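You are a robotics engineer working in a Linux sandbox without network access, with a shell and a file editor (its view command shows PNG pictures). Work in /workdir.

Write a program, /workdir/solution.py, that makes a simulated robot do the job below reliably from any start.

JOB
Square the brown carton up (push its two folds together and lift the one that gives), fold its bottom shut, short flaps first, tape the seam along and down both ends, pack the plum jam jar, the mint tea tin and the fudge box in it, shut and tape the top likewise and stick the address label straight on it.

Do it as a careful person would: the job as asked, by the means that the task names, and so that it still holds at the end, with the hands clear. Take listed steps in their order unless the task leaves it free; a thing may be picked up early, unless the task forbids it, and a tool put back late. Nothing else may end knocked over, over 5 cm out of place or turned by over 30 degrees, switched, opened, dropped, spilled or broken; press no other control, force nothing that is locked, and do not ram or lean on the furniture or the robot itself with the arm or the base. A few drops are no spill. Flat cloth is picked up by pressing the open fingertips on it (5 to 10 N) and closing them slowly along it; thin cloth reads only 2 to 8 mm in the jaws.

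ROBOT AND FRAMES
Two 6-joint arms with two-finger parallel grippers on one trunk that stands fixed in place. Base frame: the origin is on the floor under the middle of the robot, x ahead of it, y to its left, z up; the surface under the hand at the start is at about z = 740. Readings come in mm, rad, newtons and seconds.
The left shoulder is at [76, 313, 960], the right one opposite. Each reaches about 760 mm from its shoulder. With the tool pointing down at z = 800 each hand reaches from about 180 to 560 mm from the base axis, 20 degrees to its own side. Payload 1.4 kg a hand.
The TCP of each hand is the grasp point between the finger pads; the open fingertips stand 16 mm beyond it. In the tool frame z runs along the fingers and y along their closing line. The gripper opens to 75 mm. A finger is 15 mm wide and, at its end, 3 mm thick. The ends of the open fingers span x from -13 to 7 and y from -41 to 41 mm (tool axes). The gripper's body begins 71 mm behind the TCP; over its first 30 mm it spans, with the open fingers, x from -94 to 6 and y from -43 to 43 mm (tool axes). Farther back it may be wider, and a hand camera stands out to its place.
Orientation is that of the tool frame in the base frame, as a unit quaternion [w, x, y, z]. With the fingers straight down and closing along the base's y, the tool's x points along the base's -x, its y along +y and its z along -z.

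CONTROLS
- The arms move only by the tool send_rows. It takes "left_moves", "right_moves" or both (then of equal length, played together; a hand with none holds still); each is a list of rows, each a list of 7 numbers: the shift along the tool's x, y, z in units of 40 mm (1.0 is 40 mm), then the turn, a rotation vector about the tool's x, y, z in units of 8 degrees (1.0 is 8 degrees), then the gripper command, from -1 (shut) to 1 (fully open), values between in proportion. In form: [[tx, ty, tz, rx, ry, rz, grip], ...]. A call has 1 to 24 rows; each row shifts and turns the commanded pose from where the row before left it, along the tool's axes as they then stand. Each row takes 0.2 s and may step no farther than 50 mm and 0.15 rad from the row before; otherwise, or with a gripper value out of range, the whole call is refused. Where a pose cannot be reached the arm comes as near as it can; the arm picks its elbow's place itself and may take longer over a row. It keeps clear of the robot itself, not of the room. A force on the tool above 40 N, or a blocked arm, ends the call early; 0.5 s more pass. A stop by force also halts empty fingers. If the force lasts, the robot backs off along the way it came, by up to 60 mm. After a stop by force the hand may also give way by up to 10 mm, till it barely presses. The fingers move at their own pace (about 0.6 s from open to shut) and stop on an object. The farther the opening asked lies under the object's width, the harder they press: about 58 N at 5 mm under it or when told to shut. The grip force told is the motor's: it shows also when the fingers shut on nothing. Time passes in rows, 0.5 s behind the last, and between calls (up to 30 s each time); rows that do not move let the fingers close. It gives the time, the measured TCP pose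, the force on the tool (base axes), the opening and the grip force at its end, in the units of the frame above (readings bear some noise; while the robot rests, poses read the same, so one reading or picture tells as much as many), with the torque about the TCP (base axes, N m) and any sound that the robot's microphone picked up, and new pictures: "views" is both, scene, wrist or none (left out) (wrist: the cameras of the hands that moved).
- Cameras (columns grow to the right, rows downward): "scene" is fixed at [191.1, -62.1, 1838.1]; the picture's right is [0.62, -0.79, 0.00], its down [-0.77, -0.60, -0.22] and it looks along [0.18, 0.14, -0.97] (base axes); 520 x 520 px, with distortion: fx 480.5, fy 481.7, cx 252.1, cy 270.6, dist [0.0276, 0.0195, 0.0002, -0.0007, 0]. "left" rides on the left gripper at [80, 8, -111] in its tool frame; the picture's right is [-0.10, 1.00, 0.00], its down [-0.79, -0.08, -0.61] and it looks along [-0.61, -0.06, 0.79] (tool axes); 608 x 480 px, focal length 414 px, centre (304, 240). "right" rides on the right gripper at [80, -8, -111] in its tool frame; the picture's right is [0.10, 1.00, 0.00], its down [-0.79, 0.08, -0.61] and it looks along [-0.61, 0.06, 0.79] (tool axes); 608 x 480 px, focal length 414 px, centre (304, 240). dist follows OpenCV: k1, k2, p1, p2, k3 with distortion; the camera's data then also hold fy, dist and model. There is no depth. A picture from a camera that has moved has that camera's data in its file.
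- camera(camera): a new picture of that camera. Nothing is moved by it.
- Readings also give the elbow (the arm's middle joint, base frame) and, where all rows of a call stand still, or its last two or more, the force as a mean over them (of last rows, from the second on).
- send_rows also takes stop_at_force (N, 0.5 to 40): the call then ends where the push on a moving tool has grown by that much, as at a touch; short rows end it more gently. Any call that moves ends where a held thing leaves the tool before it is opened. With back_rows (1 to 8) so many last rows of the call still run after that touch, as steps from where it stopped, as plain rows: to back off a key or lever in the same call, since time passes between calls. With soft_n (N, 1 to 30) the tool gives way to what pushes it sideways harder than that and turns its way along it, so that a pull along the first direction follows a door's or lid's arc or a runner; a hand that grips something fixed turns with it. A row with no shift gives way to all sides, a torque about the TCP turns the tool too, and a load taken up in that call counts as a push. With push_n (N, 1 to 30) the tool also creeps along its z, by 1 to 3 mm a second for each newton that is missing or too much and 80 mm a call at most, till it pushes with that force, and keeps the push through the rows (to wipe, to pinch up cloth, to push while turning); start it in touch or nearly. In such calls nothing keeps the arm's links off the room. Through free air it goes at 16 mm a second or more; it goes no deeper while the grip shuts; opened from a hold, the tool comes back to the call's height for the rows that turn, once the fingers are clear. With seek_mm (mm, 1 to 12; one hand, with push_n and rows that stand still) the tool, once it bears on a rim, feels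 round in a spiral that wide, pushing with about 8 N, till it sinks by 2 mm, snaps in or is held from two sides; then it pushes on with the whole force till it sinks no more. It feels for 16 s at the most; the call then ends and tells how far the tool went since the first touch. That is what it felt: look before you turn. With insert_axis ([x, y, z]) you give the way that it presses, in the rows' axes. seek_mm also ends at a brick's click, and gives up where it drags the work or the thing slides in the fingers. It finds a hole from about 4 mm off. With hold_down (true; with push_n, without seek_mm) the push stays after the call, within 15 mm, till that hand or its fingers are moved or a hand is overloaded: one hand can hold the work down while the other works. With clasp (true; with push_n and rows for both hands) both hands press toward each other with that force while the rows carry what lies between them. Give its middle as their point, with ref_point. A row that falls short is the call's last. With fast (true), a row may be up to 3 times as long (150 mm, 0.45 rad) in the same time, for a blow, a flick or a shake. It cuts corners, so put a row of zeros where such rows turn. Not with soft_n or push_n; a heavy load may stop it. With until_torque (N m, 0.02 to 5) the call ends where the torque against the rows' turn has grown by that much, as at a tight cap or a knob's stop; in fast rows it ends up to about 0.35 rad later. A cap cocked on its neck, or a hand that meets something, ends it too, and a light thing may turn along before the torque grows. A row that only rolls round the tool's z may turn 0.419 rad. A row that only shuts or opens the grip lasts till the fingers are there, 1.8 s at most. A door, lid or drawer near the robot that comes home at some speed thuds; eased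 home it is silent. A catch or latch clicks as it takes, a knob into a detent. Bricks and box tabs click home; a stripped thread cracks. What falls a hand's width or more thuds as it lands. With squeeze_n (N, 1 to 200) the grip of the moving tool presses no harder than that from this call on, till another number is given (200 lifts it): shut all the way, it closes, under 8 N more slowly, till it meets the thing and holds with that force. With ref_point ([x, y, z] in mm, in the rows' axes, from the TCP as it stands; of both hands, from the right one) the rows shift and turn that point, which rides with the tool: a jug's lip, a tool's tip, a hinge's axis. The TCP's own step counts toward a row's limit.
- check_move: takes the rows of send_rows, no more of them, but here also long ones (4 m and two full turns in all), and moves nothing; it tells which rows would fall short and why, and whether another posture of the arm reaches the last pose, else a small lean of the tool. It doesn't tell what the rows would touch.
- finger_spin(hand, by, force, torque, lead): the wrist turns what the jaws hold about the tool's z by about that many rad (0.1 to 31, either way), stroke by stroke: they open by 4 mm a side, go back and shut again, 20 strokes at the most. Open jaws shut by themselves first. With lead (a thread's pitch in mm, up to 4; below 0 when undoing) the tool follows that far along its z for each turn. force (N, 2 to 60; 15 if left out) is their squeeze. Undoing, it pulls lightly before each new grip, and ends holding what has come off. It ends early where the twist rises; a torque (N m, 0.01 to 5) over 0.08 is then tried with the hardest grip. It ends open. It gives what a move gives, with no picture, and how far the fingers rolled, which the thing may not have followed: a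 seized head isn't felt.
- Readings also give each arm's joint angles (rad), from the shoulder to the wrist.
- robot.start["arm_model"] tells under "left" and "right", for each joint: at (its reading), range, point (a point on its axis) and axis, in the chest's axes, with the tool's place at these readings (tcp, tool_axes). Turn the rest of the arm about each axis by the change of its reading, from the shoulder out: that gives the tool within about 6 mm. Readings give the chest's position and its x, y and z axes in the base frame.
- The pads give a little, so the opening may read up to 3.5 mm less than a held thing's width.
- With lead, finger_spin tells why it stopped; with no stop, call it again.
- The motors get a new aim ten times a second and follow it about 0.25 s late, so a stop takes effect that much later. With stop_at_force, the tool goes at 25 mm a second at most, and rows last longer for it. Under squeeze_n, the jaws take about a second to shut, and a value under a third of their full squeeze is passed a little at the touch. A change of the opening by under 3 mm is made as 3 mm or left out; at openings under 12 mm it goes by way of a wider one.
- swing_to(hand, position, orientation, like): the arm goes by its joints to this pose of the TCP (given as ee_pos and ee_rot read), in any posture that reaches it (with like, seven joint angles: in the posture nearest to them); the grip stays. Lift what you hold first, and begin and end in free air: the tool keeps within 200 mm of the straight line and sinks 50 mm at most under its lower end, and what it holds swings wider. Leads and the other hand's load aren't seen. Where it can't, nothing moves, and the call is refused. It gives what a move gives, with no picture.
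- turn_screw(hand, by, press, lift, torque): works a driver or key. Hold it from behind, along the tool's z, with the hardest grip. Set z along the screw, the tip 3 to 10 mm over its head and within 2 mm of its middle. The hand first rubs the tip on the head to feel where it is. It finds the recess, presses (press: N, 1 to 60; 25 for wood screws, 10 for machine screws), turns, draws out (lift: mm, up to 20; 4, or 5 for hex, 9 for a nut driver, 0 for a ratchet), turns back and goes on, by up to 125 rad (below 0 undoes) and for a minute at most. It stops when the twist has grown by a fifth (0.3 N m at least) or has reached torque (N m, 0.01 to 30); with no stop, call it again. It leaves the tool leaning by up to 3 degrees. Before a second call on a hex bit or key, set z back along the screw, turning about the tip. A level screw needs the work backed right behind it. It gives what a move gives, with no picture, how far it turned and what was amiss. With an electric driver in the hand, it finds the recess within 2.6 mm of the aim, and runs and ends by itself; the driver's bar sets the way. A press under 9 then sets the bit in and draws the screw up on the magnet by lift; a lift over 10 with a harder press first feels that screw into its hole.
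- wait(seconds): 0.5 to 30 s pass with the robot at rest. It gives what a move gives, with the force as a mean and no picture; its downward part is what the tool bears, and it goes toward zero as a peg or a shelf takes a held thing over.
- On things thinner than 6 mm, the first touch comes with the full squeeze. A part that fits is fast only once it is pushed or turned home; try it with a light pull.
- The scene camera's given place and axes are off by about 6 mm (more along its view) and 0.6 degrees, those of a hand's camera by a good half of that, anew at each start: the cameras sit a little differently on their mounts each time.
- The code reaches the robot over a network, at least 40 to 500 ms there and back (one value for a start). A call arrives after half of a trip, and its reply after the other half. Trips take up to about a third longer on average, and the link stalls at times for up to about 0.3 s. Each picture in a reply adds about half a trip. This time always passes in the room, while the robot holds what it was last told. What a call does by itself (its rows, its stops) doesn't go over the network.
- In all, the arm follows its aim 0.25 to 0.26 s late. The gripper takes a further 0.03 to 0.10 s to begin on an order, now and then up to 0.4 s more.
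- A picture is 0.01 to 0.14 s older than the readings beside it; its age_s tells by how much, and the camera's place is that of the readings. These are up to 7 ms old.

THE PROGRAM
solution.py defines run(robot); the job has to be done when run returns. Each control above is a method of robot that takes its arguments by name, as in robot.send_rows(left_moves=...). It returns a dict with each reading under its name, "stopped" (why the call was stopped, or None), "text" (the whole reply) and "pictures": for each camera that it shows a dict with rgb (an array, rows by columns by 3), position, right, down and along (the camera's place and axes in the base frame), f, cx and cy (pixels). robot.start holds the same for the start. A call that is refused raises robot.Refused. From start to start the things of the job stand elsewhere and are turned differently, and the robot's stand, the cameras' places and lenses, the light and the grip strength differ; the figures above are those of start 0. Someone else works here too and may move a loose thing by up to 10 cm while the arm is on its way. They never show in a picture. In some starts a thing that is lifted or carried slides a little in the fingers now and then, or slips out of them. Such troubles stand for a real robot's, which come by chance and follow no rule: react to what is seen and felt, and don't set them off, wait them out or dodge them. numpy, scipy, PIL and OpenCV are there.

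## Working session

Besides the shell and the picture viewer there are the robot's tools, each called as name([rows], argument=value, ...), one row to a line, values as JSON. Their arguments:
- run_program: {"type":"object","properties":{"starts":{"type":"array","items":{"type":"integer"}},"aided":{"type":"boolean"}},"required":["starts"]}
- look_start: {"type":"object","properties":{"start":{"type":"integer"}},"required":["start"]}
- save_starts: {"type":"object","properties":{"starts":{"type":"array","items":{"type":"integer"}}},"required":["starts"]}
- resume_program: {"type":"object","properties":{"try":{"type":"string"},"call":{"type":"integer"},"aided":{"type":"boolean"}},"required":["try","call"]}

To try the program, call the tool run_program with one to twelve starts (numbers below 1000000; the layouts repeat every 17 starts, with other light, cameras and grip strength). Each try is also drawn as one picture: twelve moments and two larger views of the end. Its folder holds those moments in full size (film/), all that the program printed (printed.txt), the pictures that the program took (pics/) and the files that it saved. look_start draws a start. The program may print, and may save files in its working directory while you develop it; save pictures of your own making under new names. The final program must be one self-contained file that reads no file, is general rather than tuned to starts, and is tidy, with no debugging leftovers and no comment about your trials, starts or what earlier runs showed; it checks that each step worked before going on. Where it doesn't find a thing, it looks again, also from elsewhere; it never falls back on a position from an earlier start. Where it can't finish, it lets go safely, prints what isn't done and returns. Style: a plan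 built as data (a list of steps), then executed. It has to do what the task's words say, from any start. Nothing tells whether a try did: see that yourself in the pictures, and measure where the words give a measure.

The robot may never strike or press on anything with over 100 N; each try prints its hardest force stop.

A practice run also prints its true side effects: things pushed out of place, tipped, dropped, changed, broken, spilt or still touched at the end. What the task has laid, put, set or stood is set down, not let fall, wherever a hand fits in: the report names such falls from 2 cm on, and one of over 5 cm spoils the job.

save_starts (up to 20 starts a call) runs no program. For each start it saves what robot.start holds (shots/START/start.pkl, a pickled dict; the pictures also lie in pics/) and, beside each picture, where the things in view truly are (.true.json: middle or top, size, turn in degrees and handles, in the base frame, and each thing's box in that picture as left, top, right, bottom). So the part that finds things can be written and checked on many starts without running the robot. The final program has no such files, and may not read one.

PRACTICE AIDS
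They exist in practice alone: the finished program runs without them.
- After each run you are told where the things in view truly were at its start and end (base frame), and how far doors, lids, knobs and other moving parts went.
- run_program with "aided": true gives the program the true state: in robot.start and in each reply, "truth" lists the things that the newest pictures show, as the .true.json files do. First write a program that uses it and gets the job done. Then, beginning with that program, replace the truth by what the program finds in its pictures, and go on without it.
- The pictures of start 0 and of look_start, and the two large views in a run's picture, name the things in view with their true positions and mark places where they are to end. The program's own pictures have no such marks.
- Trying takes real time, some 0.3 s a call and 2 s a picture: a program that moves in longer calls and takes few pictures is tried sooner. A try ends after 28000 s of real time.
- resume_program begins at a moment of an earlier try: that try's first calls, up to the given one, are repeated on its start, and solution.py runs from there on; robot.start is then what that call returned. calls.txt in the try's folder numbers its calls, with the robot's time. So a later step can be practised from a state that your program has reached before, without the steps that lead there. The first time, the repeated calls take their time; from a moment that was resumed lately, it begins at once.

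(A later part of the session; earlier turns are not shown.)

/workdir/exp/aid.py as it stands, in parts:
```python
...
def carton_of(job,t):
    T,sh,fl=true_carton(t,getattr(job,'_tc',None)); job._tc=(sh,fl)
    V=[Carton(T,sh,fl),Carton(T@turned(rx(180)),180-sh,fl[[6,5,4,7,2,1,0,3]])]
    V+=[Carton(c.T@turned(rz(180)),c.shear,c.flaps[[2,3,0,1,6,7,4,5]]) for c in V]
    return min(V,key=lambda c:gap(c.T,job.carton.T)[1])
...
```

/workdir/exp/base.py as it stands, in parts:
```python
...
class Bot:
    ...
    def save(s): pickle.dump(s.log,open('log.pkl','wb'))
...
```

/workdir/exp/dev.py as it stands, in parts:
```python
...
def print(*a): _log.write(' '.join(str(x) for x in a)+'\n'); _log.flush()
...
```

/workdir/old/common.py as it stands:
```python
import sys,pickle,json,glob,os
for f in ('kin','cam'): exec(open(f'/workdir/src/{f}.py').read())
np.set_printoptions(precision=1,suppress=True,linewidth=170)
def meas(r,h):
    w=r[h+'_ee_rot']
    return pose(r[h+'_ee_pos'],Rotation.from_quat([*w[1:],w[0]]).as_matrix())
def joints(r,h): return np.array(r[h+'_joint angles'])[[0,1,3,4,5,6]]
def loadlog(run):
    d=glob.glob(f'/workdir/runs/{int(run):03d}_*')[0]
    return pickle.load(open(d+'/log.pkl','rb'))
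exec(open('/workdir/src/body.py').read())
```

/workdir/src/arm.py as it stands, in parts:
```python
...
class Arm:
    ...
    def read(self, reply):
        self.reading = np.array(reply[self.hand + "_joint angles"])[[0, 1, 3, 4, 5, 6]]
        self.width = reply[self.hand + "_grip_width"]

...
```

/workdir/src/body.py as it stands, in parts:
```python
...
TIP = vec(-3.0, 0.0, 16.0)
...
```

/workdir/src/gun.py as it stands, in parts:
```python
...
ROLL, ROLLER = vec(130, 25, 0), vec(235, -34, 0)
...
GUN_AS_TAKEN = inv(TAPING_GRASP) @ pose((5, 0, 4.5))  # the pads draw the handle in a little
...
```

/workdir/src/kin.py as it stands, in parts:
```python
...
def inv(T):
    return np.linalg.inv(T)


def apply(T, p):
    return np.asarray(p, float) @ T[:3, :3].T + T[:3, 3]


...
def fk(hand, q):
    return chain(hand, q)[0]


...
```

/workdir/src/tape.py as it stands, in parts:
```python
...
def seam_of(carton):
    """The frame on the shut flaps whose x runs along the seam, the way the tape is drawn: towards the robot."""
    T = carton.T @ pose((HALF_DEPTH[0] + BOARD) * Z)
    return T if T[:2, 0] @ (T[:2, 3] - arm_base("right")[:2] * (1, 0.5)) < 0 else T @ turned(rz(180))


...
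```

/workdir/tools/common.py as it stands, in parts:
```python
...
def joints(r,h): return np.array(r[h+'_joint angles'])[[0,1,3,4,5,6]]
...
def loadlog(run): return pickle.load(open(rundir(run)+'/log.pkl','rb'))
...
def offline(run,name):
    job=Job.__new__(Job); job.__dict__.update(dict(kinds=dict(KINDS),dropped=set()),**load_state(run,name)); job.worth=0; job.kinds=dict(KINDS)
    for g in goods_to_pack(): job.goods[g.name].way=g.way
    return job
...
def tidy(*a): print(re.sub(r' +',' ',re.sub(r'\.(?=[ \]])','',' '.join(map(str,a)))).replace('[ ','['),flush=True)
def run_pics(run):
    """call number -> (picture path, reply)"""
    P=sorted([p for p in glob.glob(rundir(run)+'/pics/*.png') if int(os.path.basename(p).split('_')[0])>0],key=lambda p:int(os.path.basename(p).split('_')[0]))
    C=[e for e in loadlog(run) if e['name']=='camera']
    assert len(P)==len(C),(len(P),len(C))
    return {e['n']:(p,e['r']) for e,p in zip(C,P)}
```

```bash
cd /workdir && sed -n '/-- 21/,$p' runs/099_start184/out.txt | grep -v '^==' | cut -c1-130 | uniq | head -24; echo; sed -n '/-- 25/,$p' runs/099_start182/out.txt | grep -v '^==' | cut -c1-130 | uniq | head -32; echo;  sed -n '/-- 12/,$p' runs/099_start185/out.txt | grep -v '^==' | cut -c1-130 | uniq | head -50
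```

```text
-- 21 fold the top's near short flap
     521 [420 21 795] y-18 sh90 [ 1 1 0 51]
-- 22 crease the top's near short flap
  STOP 528 stopped in row 3 (left hand): the held thing left the tool; the commanded pose is now the measured one
     539 [424 21 795] y-18 sh90 [ 0 2 0 91]
-- 23 fold the top's far short flap
     555 [424 20 795] y-18 sh90 [ 1 56 0 91]
-- 24 fold the top's first long flap
     578 [424 20 795] y-18 sh90 [49 89 0 91]
-- 25 fold the top's second long flap
     594 [421 -38 795] y12 sh90 [47 86 29 91]
-- 25 fold the top's second long flap
     610 [420 -37 795] y12 sh90 [47 86 49 90]
-- 26 bring the top within the tape gun's reach
trouble as I bring the top within the tape gun's reach: no room or reach for the hands
-- 26 bring the top within the tape gun's reach
trouble as I bring the top within the tape gun's reach: no room or reach for the hands
-- 26 bring the top within the tape gun's reach
trouble as I bring the top within the tape gun's reach: no room or reach for the hands
-- 26 bring the top within the tape gun's reach
trouble as I bring the top within the tape gun's reach: no room or reach for the hands
-- 26 bring the top within the tape gun's reach
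trouble as I bring the top within the tape gun's reach: no room or reach for the hands
GAVE UP no room or reach for the hands

-- 25 fold the top's second long flap
     591 [525 56 796] y-20 sh90 [35 86 48 90] | err 5 0° sh0 fl[0 0 2 4]
-- 26 bring the top within the tape gun's reach
     608 [457 67 796] y-13 sh90 [35 86 47 90] | err 5 0° sh0 fl[0 0 1 4]
-- 27 tape the top
     gun [0. 0. 0.] err [ 4.6 -1.7 -4. ]
  NOTE 658 heard: rip, snap
trouble as I tape the top: the strip did not run in one piece
     667 [457 62 796] y-11 sh91 [90 86 90 90] | err 4 0° sh1 fl[54 0 38 3]
     tape does not show
     672 [456 63 796] y-11 sh91 [35 86 48 91] | err 5 0° sh1 fl[ 0 0 -2 4]
-- 27 tape the top
     gun [  8.5  -0.1 -10. ] err [-1.  -3.2 -3.4]
  NOTE 707 heard: rip, snap
trouble as I tape the top: the strip did not run in one piece
     715 [457 58 796] y-9 sh91 [90 86 90 91] | err 4 0° sh1 fl[54 0 38 4]
     tape does not show
     720 [457 58 796] y-9 sh91 [36 87 62 91] | err 4 0° sh0 fl[ 0 0 10 4]
-- 27 tape the top
     gun [  9.    0.  -10.1] err [-1.1 -4.4 -6.7]
trouble as I tape the top: the strip did not run in one piece
     763 [460 10 796] y16 sh91 [89 87 89 91] | err 4 0° sh0 fl[57 0 38 4]
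     tape does not show
     768 [459 10 796] y17 sh90 [33 87 58 92] | err 4 1° sh-0 fl[1 0 7 5]
-- 25 fold the top's second long flap
     781 [459 10 796] y17 sh90 [47 87 58 93] | err 5 1° sh0 fl[1 0 7 6]
-- 26 bring the top within the tape gun's reach
trouble as I bring the top within the tape gun's reach: no room or reach for the hands
-- 26 bring the top within the tape gun's reach
trouble as I bring the top within the tape gun's reach: no room or reach for the hands
-- 26 bring the top within the tape gun's reach
trouble as I bring the top within the tape gun's reach: no room or reach for the hands

-- 12 bring the bottom within the tape gun's reach
-- 13 tape the bottom
  STOP 280 stopped in row 5 (right hand): the held thing left the tool; the commanded pose is now the measured one
trouble as I tape the bottom: the gun slipped out of the fingers
     290 [429 51 866] y-12 sh88 [45 84 46 87]
-- 13 tape the bottom
     gun [  1.9   3.4 -15.9] err [ -1.1  -3.7 -13.5]
  NOTE 328 heard: snap, rip
  NOTE 333 heard: snap, rip
  NOTE 340 heard: snap
trouble as I tape the bottom: the strip did not run in one piece
     348 [428 53 866] y-13 sh89 [89 84 90 87]
     tape does not show
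     353 [427 52 866] y-12 sh89 [88 90 90 89]
-- 13 tape the bottom
     gun [  2.    4.7 -29.3] err [-0.1 -7.8 -2.8]
  NOTE 376 heard: snap, rip, rip
  NOTE 388 heard: snap
trouble as I tape the bottom: the strip did not run in one piece
     396 [433 50 866] y-12 sh89 [89 90 89 89]
-- 13 tape the bottom
     gun [  8.    4.2 -42.4] err [-0.7 -6.2 -3.7]
trouble as I tape the bottom: no room or reach for the right hand
     411 [434 50 866] y-12 sh89 [89 90 89 89]
-- 12 bring the bottom within the tape gun's reach
     426 [427 45 866] y-14 sh89 [89 90 89 89]
-- 12 bring the bottom within the tape gun's reach
     442 [426 44 866] y-14 sh89 [89 90 89 89]
-- 12 bring the bottom within the tape gun's reach
     457 [426 44 866] y-14 sh89 [89 90 89 89]
-- 13 tape the bottom
     gun [  5.7   3.1 -45.6] err [ 1.7 -4.7 -0.4]
  NOTE 480 heard: snap, rip, rip
  NOTE 492 heard: snap
trouble as I tape the bottom: the strip did not run in one piece
     501 [429 42 866] y-14 sh89 [89 90 89 89]
GAVE UP the strip did not run in one piece
LEFT OFF tape the bottom the strip did not run in one piece
```

```bash
cd /workdir && cat tools/mont.py | head -30; cat > /tmp/l.py <<'E'
exec(open('/workdir/tools/mont.py').read().split("if __name__")[0])
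from PIL import Image
def gunline(run,a,b):
    for e in loadlog(run):
        if not a<=e['n']<=b or e['name']=='camera': continue
        r=e['r']; t={x['name']:x for x in r.get('truth',[])}; g=t.get('blue tape gun')
        tidy(e['n'],e['name'][:4],*[k[0]+str(len(v)) for k,v in e.get('a',e.get('args',{})).items() if 'moves' in k],np.round(r['right_ee_pos']),r['right_grip_width'],round(r['right_grip_force']),r.get('heard') or '')
print(loadlog('99_182')[0].keys())
ims=[]
for run,ns in (('99_182',(667,715,763)),('99_185',(348,396,501))):
    P=run_pics(run)
    for n in ns:
        k=max(k for k in P if k<=n and 'left' in P[k][0]); ims.append(np.array(Image.open(P[k][0]).convert('RGB'))[:380,50:560])
Image.fromarray(np.vstack([np.hstack(ims[:3]),np.hstack(ims[3:])])).save('/tmp/o.png')
E
python3 /tmp/l.py
```

```text
exec(open('/workdir/tools/common.py').read())
def tile(v,c=None,c2=None,S=1,size=(430,400)):
    im=np.ascontiguousarray(cv2.resize(v.rgb,None,fx=S,fy=S,interpolation=cv2.INTER_CUBIC))
    for cc,col in ((c,(255,0,0)),(c2,(0,80,255))):
        if cc is not None:
            for b in cc.shapes(): draw(im,v,box_edges(b),col,S)
    return im
def crop(v,im,centre,w=420,h=340,S=1):
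    p=(v.project(centre)*S).astype(int); H,W=im.shape[:2]; x=int(np.clip(p[0]-w//2,0,W-w)); y=int(np.clip(p[1]-h//2,0,H-h)); return im[y:y+h,x:x+w]
if __name__=='__main__':
    rows=[]
    for f in sys.argv[1:]:
        d=load(f); c=d['true']
        rows.append(np.hstack([crop(v,tile(v,S=S),c.T[:3,3],S=S) for v,S in zip(d['views'],(2,1,1))]))
    cv2.imwrite('/tmp/o.png',np.vstack(rows)[...,::-1])
dict_keys(['n', 'name', 'r', 'order'])
```

View /tmp/o.png

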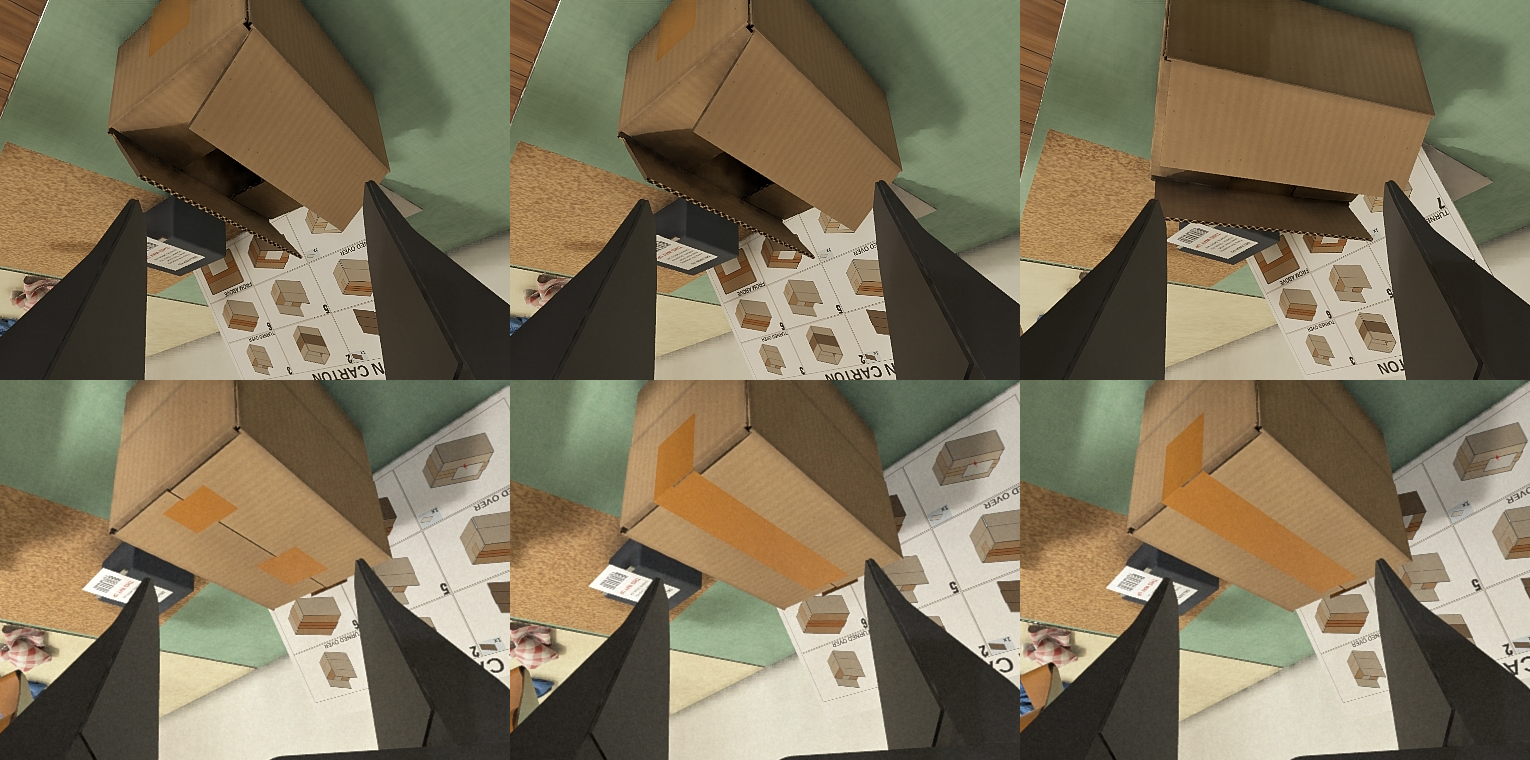

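```bash
cd /workdir && cat > tools/roller.py <<'E'
exec(open('/workdir/tools/mont.py').read().split("if __name__")[0])
exec(open('/workdir/exp/aid.py').read().split("def cstr")[0])
def trace(run,a,b,state):
    job=offline(run,state); c=job.carton; T={}
    for e in loadlog(run):
        r=e['r']; t={x['name']:x for x in r.get('truth',[])}
        if not a<=e['n']<=b or e['name']!='send_rows': continue
        g=t.get('blue tape gun'); o=[]
        try: c=carton_of(job,t)
        except Exception: o.append('?')
        S=inv(seam_of(c)); R=fk('right',joints(r,'right')+job.arms['right'].offset); G=S@R@GUN_AS_TAKEN
        if g:
            h,m=apply(S,g['handles'][0][:3]),apply(S,g['centre']); o+=['dh',(h-G[:3,3]).round(),'dm',(m-apply(G,(93.5,16,0))).round()]
        L=apply(S@fk('left',joints(r,'left')+job.arms['left'].offset),TIP)
        tidy(e['n'],'R',apply(G,ROLLER).round(),*o,'L',L.round() if L[2]<90 else '',c.flaps[[0,2]].round(),c.T[:2,3].round(),r.get('heard') or '')
if __name__=='__main__':
    for a in eval(sys.argv[1]): print(a); trace(*a)
E
python3 tools/roller.py "[('99_182',638,661,'27'),('99_185',312,341,'12')]" | cut -c1-130
```

```text
('99_182', 638, 661, '27')
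638 R [-159 3 -40] dh [2 3 -5] dm [1 -0 -5] L [111 -18 -5] [35 90] [459 62] 
639 R [-154 4 -43] dh [1 3 -6] dm [0 0 -6] L [111 -18 -5] [35 90] [459 62] 
640 R [-152 3 -40] dh [1 2 -6] dm [1 0 -7] L [111 -18 -5] [35 90] [459 62] 
641 R [-146 2 -42] dh [0 4 -6] dm [0 1 -5] L [111 -18 -5] [35 90] [459 62] 
642 R [-146 2 -43] dh [0 4 -5] dm [0 1 -5] L [112 -18 -5] [35 90] [459 62] 
643 R [-119 5 -10] dh [-0 3 -5] dm [-3 0 -4] L [111 -19 -4] [35 90] [459 62] 
644 R [-136 2 5] dh [3 0 -4] dm [2 -3 -4] L [111 -18 -4] [35 90] [459 62] 
645 R [-136 2 5] dh [3 0 -4] dm [2 -3 -4] L [113 -20 -6] [35 90] [459 62] 
646 R [-65 3 12] dh [1 3 -3] dm [-1 -1 -2] L [113 -20 -6] [35 90] [459 62] 
647 R [-49 2 12] dh [1 3 -3] dm [-0 -0 -2] L [113 -20 -6] [35 90] [459 62] 
648 R [-47 2 12] dh [0 3 -3] dm [-1 1 -2] L [110 -17 46] [35 90] [459 62] 
649 R [-47 2 12] dh [0 3 -2] dm [-1 -1 -1] L [35 90] [459 62] 
650 R [25 -2 12] dh [1 3 -3] dm [-2 -1 -1] L [35 90] [459 62] 
651 R [76 -3 10] dh [-1 4 -3] dm [-2 0 -0] L [35 90] [459 62] 
652 R [76 -2 11] dh [-1 4 -3] dm [-2 -1 -1] L [-78 -2 54] [35 90] [459 62] 
653 R [75 -2 11] dh [0 4 -3] dm [-2 -1 -1] L [-76 -3 7] [35 90] [459 62] 
654 R [76 -3 11] dh [0 4 -3] dm [-1 -0 -1] L [-71 -6 -1] [35 90] [459 62] 
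655 R [136 -8 -10] dh [2 4 -6] dm [1 -1 -5] L [-71 -6 -1] [35 90] [459 62] 
656 R [121 -3 -13] dh [5 3 -4] dm [4 -2 -4] L [-71 -6 -1] [35 90] [459 62] 
657 R [122 -5 -45] dh [5 2 -5] dm [4 -3 -4] L [-71 -5 -1] [35 90] [459 62] 
658 R [139 -13 -43] dh [1 4 -5] dm [1 -0 -5] L [-71 -6 -0] [35 90] [459 62] rip, snap
659 R [144 -15 -40] dh [1 4 -7] dm [1 -0 -6] L [-71 -6 -0] [35 90] [459 62] 
660 R [145 -15 -40] dh [2 4 -7] dm [1 0 -6] L [-77 -6 48] [35 60] [459 62] 
661 R [145 -14 -41] dh [2 3 -6] dm [1 -0 -6] L [35 60] [459 62] 
('99_185', 312, 341, '12')
313 R [-165 2 -43] dh [2 6 -4] dm [2 -9 -3] L [48 47] [428 51] 
315 R [-164 1 -43] dh [2 7 -4] dm [1 -8 -3] L [48 47] [428 51] 
316 R [-164 1 -43] dh [1 6 -3] dm [1 -8 -2] L [48 47] [428 50] 
317 R [-164 1 -43] dh [2 7 -3] dm [1 -8 -2] L [48 47] [428 51] 
318 R [-164 1 -43] dh [2 7 -3] dm [1 -8 -1] L [80 -1 81] [48 47] [428 51] 
319 R [-164 1 -43] dh [2 7 -3] dm [1 -8 -1] L [80 -1 67] [48 47] [428 51] 
320 R [-164 -1 -43] dh [2 7 -3] dm [2 -8 -2] L [91 -2 4] [90 90] [427 50] 
321 R [-158 3 -42] dh [1 7 -3] dm [1 -8 -2] L [91 -2 4] [90 90] [427 49] 
322 R [-153 10 -40] dh [3 6 -2] dm [1 -8 -2] L [91 -2 4] [90 90] [427 49] 
323 R [-146 14 -43] dh [2 7 -2] dm [1 -8 -2] L [91 -2 4] [90 90] [427 49] 
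324 R [-146 14 -43] dh [2 7 -2] dm [1 -8 -2] L [91 -1 6] [90 90] [427 49] 
325 R [-119 23 -17] dh [2 8 -3] dm [-2 -8 -2] L [89 -3 5] [90 90] [422 52] rip, rip
326 R [-134 16 2] dh [5 6 -3] dm [3 -10 -2] L [90 -2 6] [90 90] [426 51] 
327 R [-134 16 2] dh [5 6 -3] dm [3 -10 -2] L [93 -1 4] [90 90] [426 51] 
328 R [-66 20 12] dh [3 8 -1] dm [1 -9 -1] L [93 -1 3] [90 90] [426 51] snap, rip
329 R [-47 20 12] dh [3 8 -1] dm [1 -9 0] L [93 -1 4] [90 90] [426 51] rip
330 R [-46 19 13] dh [3 8 -1] dm [1 -9 -1] L [89 -0 55] [90 90] [425 52] 
331 R [-46 20 13] dh [3 8 -1] dm [1 -9 -1] L [90 90] [425 52] 
332 R [23 16 12] dh [4 9 -3] dm [1 -7 -1] L [90 90] [425 52] rip
333 R [73 18 12] dh [4 9 -5] dm [1 -7 -2] L [90 90] [425 52] snap, rip
334 R [72 18 12] dh [4 9 -5] dm [2 -7 -2] L [-85 -1 52] [90 90] [425 52] 
335 R [72 18 12] dh [4 9 -5] dm [2 -7 -2] L [-85 -1 6] [90 90] [425 52] 
336 R [73 18 12] dh [3 9 -6] dm [2 -7 -2] L [-81 -2 1] [90 90] [425 52] 
337 R [132 18 -8] dh [7 9 -8] dm [5 -8 -5] L [-81 -2 0] [90 90] [425 52] rip
338 R [122 16 -10] dh [9 9 -7] dm [8 -9 -5] L [-81 -2 0] [90 90] [425 52] 
339 R [122 17 -42] dh [8 9 -7] dm [7 -9 -4] L [-81 -2 0] [90 90] [426 52] 
340 R [138 12 -38] dh [5 9 -6] dm [4 -7 -5] L [-81 -2 1] [90 90] [426 53] snap
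341 R [143 12 -36] dh [5 9 -8] dm [4 -7 -7] L [-81 -2 1] [90 90] [426 53] 
```

```bash
cd /workdir && wc -l src/*.py && cat src/job.py
```

```text
   345 src/arm.py
   203 src/body.py
   120 src/calib.py
    59 src/cam.py
    47 src/carton.py
   146 src/find.py
    94 src/fit.py
   212 src/flaps.py
   125 src/gun.py
   270 src/job.py
   227 src/kin.py
    68 src/label.py
   176 src/pack.py
    92 src/see.py
   177 src/square.py
    44 src/survey.py
   111 src/tape.py
   130 src/turn.py
   187 src/watch.py
  2833 total

# ---------------------------------------------------------------- the job

class Job(Body):
    """The robot, and what it has seen of the things and done with them."""

    def __init__(self, robot):
        super().__init__(robot)
        self.places, self.kinds, self.dropped, self.taping_places = {}, dict(KINDS), set(), {}
        self.goods = {goods.name: goods for goods in goods_to_pack()}
        self.points = self.carton = self.seen = self.seen_at = self.gun_home = self.label = self.trouble = self.left = None
        self.gun_in_hand, self.strip_laid = GUN_AS_TAKEN, False

    def level(self, name, place):
        """The height that a thing stands at: the tray's floor or the table."""
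        if name in self.goods and "tray" in self.places:
            return TABLE + 4 * np.all(abs(apply(inv(self.frame("tray")), vec(*place[:2], 0))[:2]) < (95, 80))
        return TABLE

    def frame(self, name):
        return flat(*self.places[name], self.level(name, self.places[name])) @ self.kinds[name].rest

    def put(self, name, place):
        self.places[name] = place
        F = self.frame(name)
        if name == "table":
            self.table = np.float32(apply(F, TABLE_OUTLINE)[:, :2])
        else:
            self.things[name] = [Balls(placed(lying_gun(place), GUN_BALLS))] if name == "gun" else KINDS[name].shapes(F)
        if name == "feeder":
            self.things["label"] = [Box(F @ pose(LABEL_OUTLINE.mean(0)), (*LABEL, 8))]

    def lose(self, arm):
        """What has slipped from a hand is taken to lie under it till it is seen."""
        if arm.holds in self.goods or arm.holds == "gun":
            self.dropped.add(arm.holds)
            self.put(arm.holds, vec(*arm.tip[:2], self.places[arm.holds][2]))
        arm.unload()

    def expect(self, carton):
        self.carton, self.things["carton"] = carton, carton.shapes()

    def back_off(self, hand):
        """Withdraw a hand from whatever it has come near to."""
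        arm = self.arms[hand]
        if not arm.holds and self.room(hand, arm.q, arm.width) < 15:
            ways = unit(np.array([Z, -arm.pose[:3, 2], Z - arm.pose[:3, 2]]))
            q = ik(hand, shifted(arm.pose, ways[:, None] * vec(15, 30, 45)[:, None]))
            room = self.room(hand, q, arm.width).sum(1) - 999 * (margin(q).min(1) < 0)
            self.move(step=10, **{hand: shifted(arm.pose, 45 * ways[room.argmax()])})


def places_near(wish, *ranges):
    return nearest(grid(*ranges).T, wish, (1, 1, 2.5))


def plan_squaring(job, place, drifts=((10, 5, 0), (4, 10, -2))):
    """All that is done to the lying carton; it creeps a little meanwhile."""
    if job.carton.shear < LOOSE:
        plan_loosening(job, lying(place, 2))
    plan_pushing(job, lying(place + (6, 0, 0), 12))
    for drift in drifts:
        plan_setting(job, lying(place + drift, 50))
    plan_standing_up(job, lying(place + (4, 8, -5), 92), (place[0], 50, -10))


def lies_well(job):
    return can(plan_squaring, job, job.carton.base(), [(6, 6, 0)])


def spare(job, plan, *args):
    """How much reach and room a plan has to spare; 0 is plenty."""
    job.worth = 0
    return job.worth if can(plan, job, *args) else -np.inf


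def draw_carton_near(job):
    def plan(place):
        plan_slide(job, job.carton, place)
        plan_squaring(job, place)

    def roomy(place):
        return can(job.need_room, lying(place, 2).shapes() + lying(place, FULLY_BENT).shapes(), 4)

    here = spare(job, plan_squaring, job.carton.base())
    if here < -7:
        places = places_near((485, 45, -12), range(380, 516, 15), range(-40, 185, 11), range(-36, 21, 8))
        place = job.best_place(filter(roomy, places), plan, 16)
        if spare(job, plan_squaring, place) > here + 1.5:
            slide(job, place)


def make_loose(job):
    if job.carton.shear < LOOSE:
        loosen(job)


def shut(place, below):
    return Carton(upright(place, below), 90, [48, 90, 48, 90] + [90 * below] * 4)


def taping_places(job, below):
    """Where the carton is best taped, standing on its open flaps or on its bottom; a good place has good ones round it."""
    if below not in job.taping_places:
        axes = range(395, 546, 15), range(-30, 96, 25), range(-32, 1, 6)
        places = grid(*axes).T
        worths = np.maximum([spare(job, plan_gun_run, shut(place, below)) for place in places], -5)
        around = uniform_filter(worths.reshape([len(axis) for axis in axes]), 3, mode="nearest").ravel() - worths
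        hopes = worths + around / 2 - norm((places - (470, 20, -15)) / (400, 150, 25))
        first = np.argsort(-hopes)[:16]
        worths = around[first] / 2 + [spare(job, plan_taping, shut(place, below)) for place in places[first]]
        job.taping_places[below] = places[first[np.argsort(-worths)]][:np.isfinite(worths).sum()]
    return job.taping_places[below]


def stand_carton_up(job):
    places = [*taping_places(job, False)[:6], *places_near((430, 40, -10), range(390, 481, 30), range(10, 101, 30), (-20, 0, 20))]
    stand_up(job, job.best_place(places, lambda place: plan_standing_up(job, job.carton, place), 3))


def bring_to_gun(job):
    places, here = taping_places(job, job.carton.taped), spare(job, plan_taping, job.carton)
    if here < -2 and len(places) and spare(job, plan_taping, shut(places[0], job.carton.taped)) > here + 1:
        shift_carton(job, places, CARTON_WEIGHT + sum(goods.weight for goods in job.goods.values() if goods.packed))


def packing_places(job):
    def plan(job, place):
        carton = Carton(upright(place, True), 90, [0] * 4 + [90] * 4)
        job.need_room(carton.shapes(), 15)
        for goods in job.goods.values():
            job.best_of(lambda hand, grasp: plan_put_in(job, hand, goods, carton, grasp), itertools.product(HANDS, goods.grasps), 1)

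    places = [*taping_places(job, True)[:6], *places_near((450, 30, -15), range(410, 491, 20), (10, 30, 50), (-20, -10))]
    return list(itertools.islice((place for place in places if can(plan, job, place)), 8))


def make_way(job):
    if job.carton.flaps[[0, 2]].max() > 4.5:
        spread_long_flaps(job)


def fold_short_flap(job, k):
    if not can(fold_flap, job, k):
        see_carton(job)
        spread_long_flaps(job)
        see_carton(job)
        fold_flap(job, k)


def fold_second_long_flap(job):
    fold_flap(job, 0 if job.carton.flaps[0] < job.carton.flaps[2] else 2)


def tape(job):
    if not job.holder("gun"):
        take_gun(job)
    tape_seam(job)


def stick_label(job):
    if not job.holder("label"):
        peel_label(job)
    lay_label(job)
    press_label(job)


def clear_hands(job):
    for hand in HANDS * 3:
        if not can(job.park, hand):
            can(job.back_off, hand)


Step = collections.namedtuple("Step", "what do look done", defaults=(None, None))
TRIES = 5


def closing(end):
    """The steps that shut and tape the end of the carton that is up."""
    return [
        Step(f"fold the {end}'s near short flap", lambda job: fold_short_flap(job, 3), see_carton, lambda job: job.carton.flaps[3] > 35),
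        Step(f"crease the {end}'s near short flap", lambda job: crease_flap(job, 3), see_carton, lambda job: job.carton.flaps[3] > 72),
        Step(f"fold the {end}'s far short flap", lambda job: fold_short_flap(job, 1), see_carton, lambda job: job.carton.flaps[1] > 35),
        Step(f"fold the {end}'s first long flap", lambda job: fold_first_long_flap(job, 1), see_carton,
             lambda job: job.carton.flaps[[0, 2]].max() > 35 and job.carton.flaps[1] > 72),
        Step(f"fold the {end}'s second long flap", fold_second_long_flap, see_carton, lambda job: job.carton.flaps[[0, 2]].min() > 35),
        Step(f"bring the {end} within the tape gun's reach", bring_to_gun, see_carton, lambda job: can(plan_taping, job, job.carton)),
        Step(f"tape the {end}", tape, see_tape, lambda job: job.strip_laid),
        Step("lay the tape gun down", put_gun_down, None, lambda job: not job.holder("gun")),
    ]


PLAN = [
    Step("look round", survey),
    Step("find the things", find_things),
    Step("draw the flat carton within reach", draw_carton_near, see_carton, lies_well),
    Step("lift the fold that gives", make_loose, see_carton, lambda job: job.carton.shear > 35 or job.carton.shear >= LOOSE and lies_well(job)),
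    Step("push the folds together", push_folds, see_carton, lambda job: job.carton.shear > 35),
    Step("set the carton square", set_square, see_carton, lambda job: job.carton.shear > 76),
    Step("stand the carton bottom up", stand_carton_up, see_carton, lambda job: job.carton.T[2, 2] > 0.9),
    *closing("bottom"),
    Step("turn the carton on its end", lambda job: turn_on_end(job, packing_places(job)), see_carton, lambda job: job.carton.T[2, 2] < 0.5),
    Step("turn the carton open end up", lambda job: turn_open_end_up(job, packing_places(job)), see_carton, lambda job: job.carton.taped),
    Step("spread flaps that lean in", make_way, see_carton, lambda job: True),
    *[Step(f"pack the {name}", lambda job, name=name: pack(job, name), see_carton, lambda job, name=name: job.goods[name].packed)
      for name in (FUDGE, JAR, TIN)],
    *closing("top"),
    Step("put the tape gun back", put_gun_back, lambda job: find(job, "gun"), gun_is_home),
    Step("stick the label on", stick_label),
    Step("take the hands away", clear_hands, see_carton),
]


def attempt(job, what, action):
    """Gives what went wrong, if anything did."""
    try:
        action(job)
    except (Failed, job.robot.Refused) as error:
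        print(f"trouble as I {what}: {error}")
        for hand in HANDS:
            with contextlib.suppress(Failed, job.robot.Refused):
                job.back_off(hand)
        return str(error)
    return None


def works(job, step):
    """Try a step and look at the outcome; one with no check has worked when nothing went wrong in it."""
    job.trouble = attempt(job, step.what, step.do)
    if step.look and all(attempt(job, "look at the work", step.look) for _ in range(2)):
        raise Failed("I cannot see how the work stands")
    return step.done(job) if step.done else not job.trouble


def carry_out(job, steps):
    """Do each step till it is seen to have worked; where a failure has undone the steps before, go back to them."""
    n, failures = 0, collections.Counter()
    while n < len(steps):
        job.left = steps[n:]
        if works(job, steps[n]):
            n += 1
            continue
        failures[n] += 1
        if failures[n] == TRIES:
            raise Failed(job.trouble or "it did not work")
        while n and steps[n - 1].done and not steps[n - 1].done(job):
            n -= 1


def leave_off(job):
    """Set down what the hands hold and take them away."""
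    for hand in HANDS:
        held = job.arms[hand].holds
        if held in job.goods:
            attempt(job, "set the goods back", lambda job: set_back(job, hand, job.goods[held]))
        elif held:
            attempt(job, f"put the {held} down", put_gun_down if held == "gun" else lay_label)
    if job.gun_home is not None and not job.holder("gun") and not gun_is_home(job):
        attempt(job, "put the tape gun back", put_gun_back)
    attempt(job, "take the hands away", clear_hands)


def run(robot):
    job = Job(robot)
    try:
        carry_out(job, PLAN)
        print("The carton is packed, taped and labelled.")
    except Failed as error:
        leave_off(job)
        print(f"I could not {job.left[0].what}: {error}. Not done: {'; '.join(step.what for step in job.left)}.")
```

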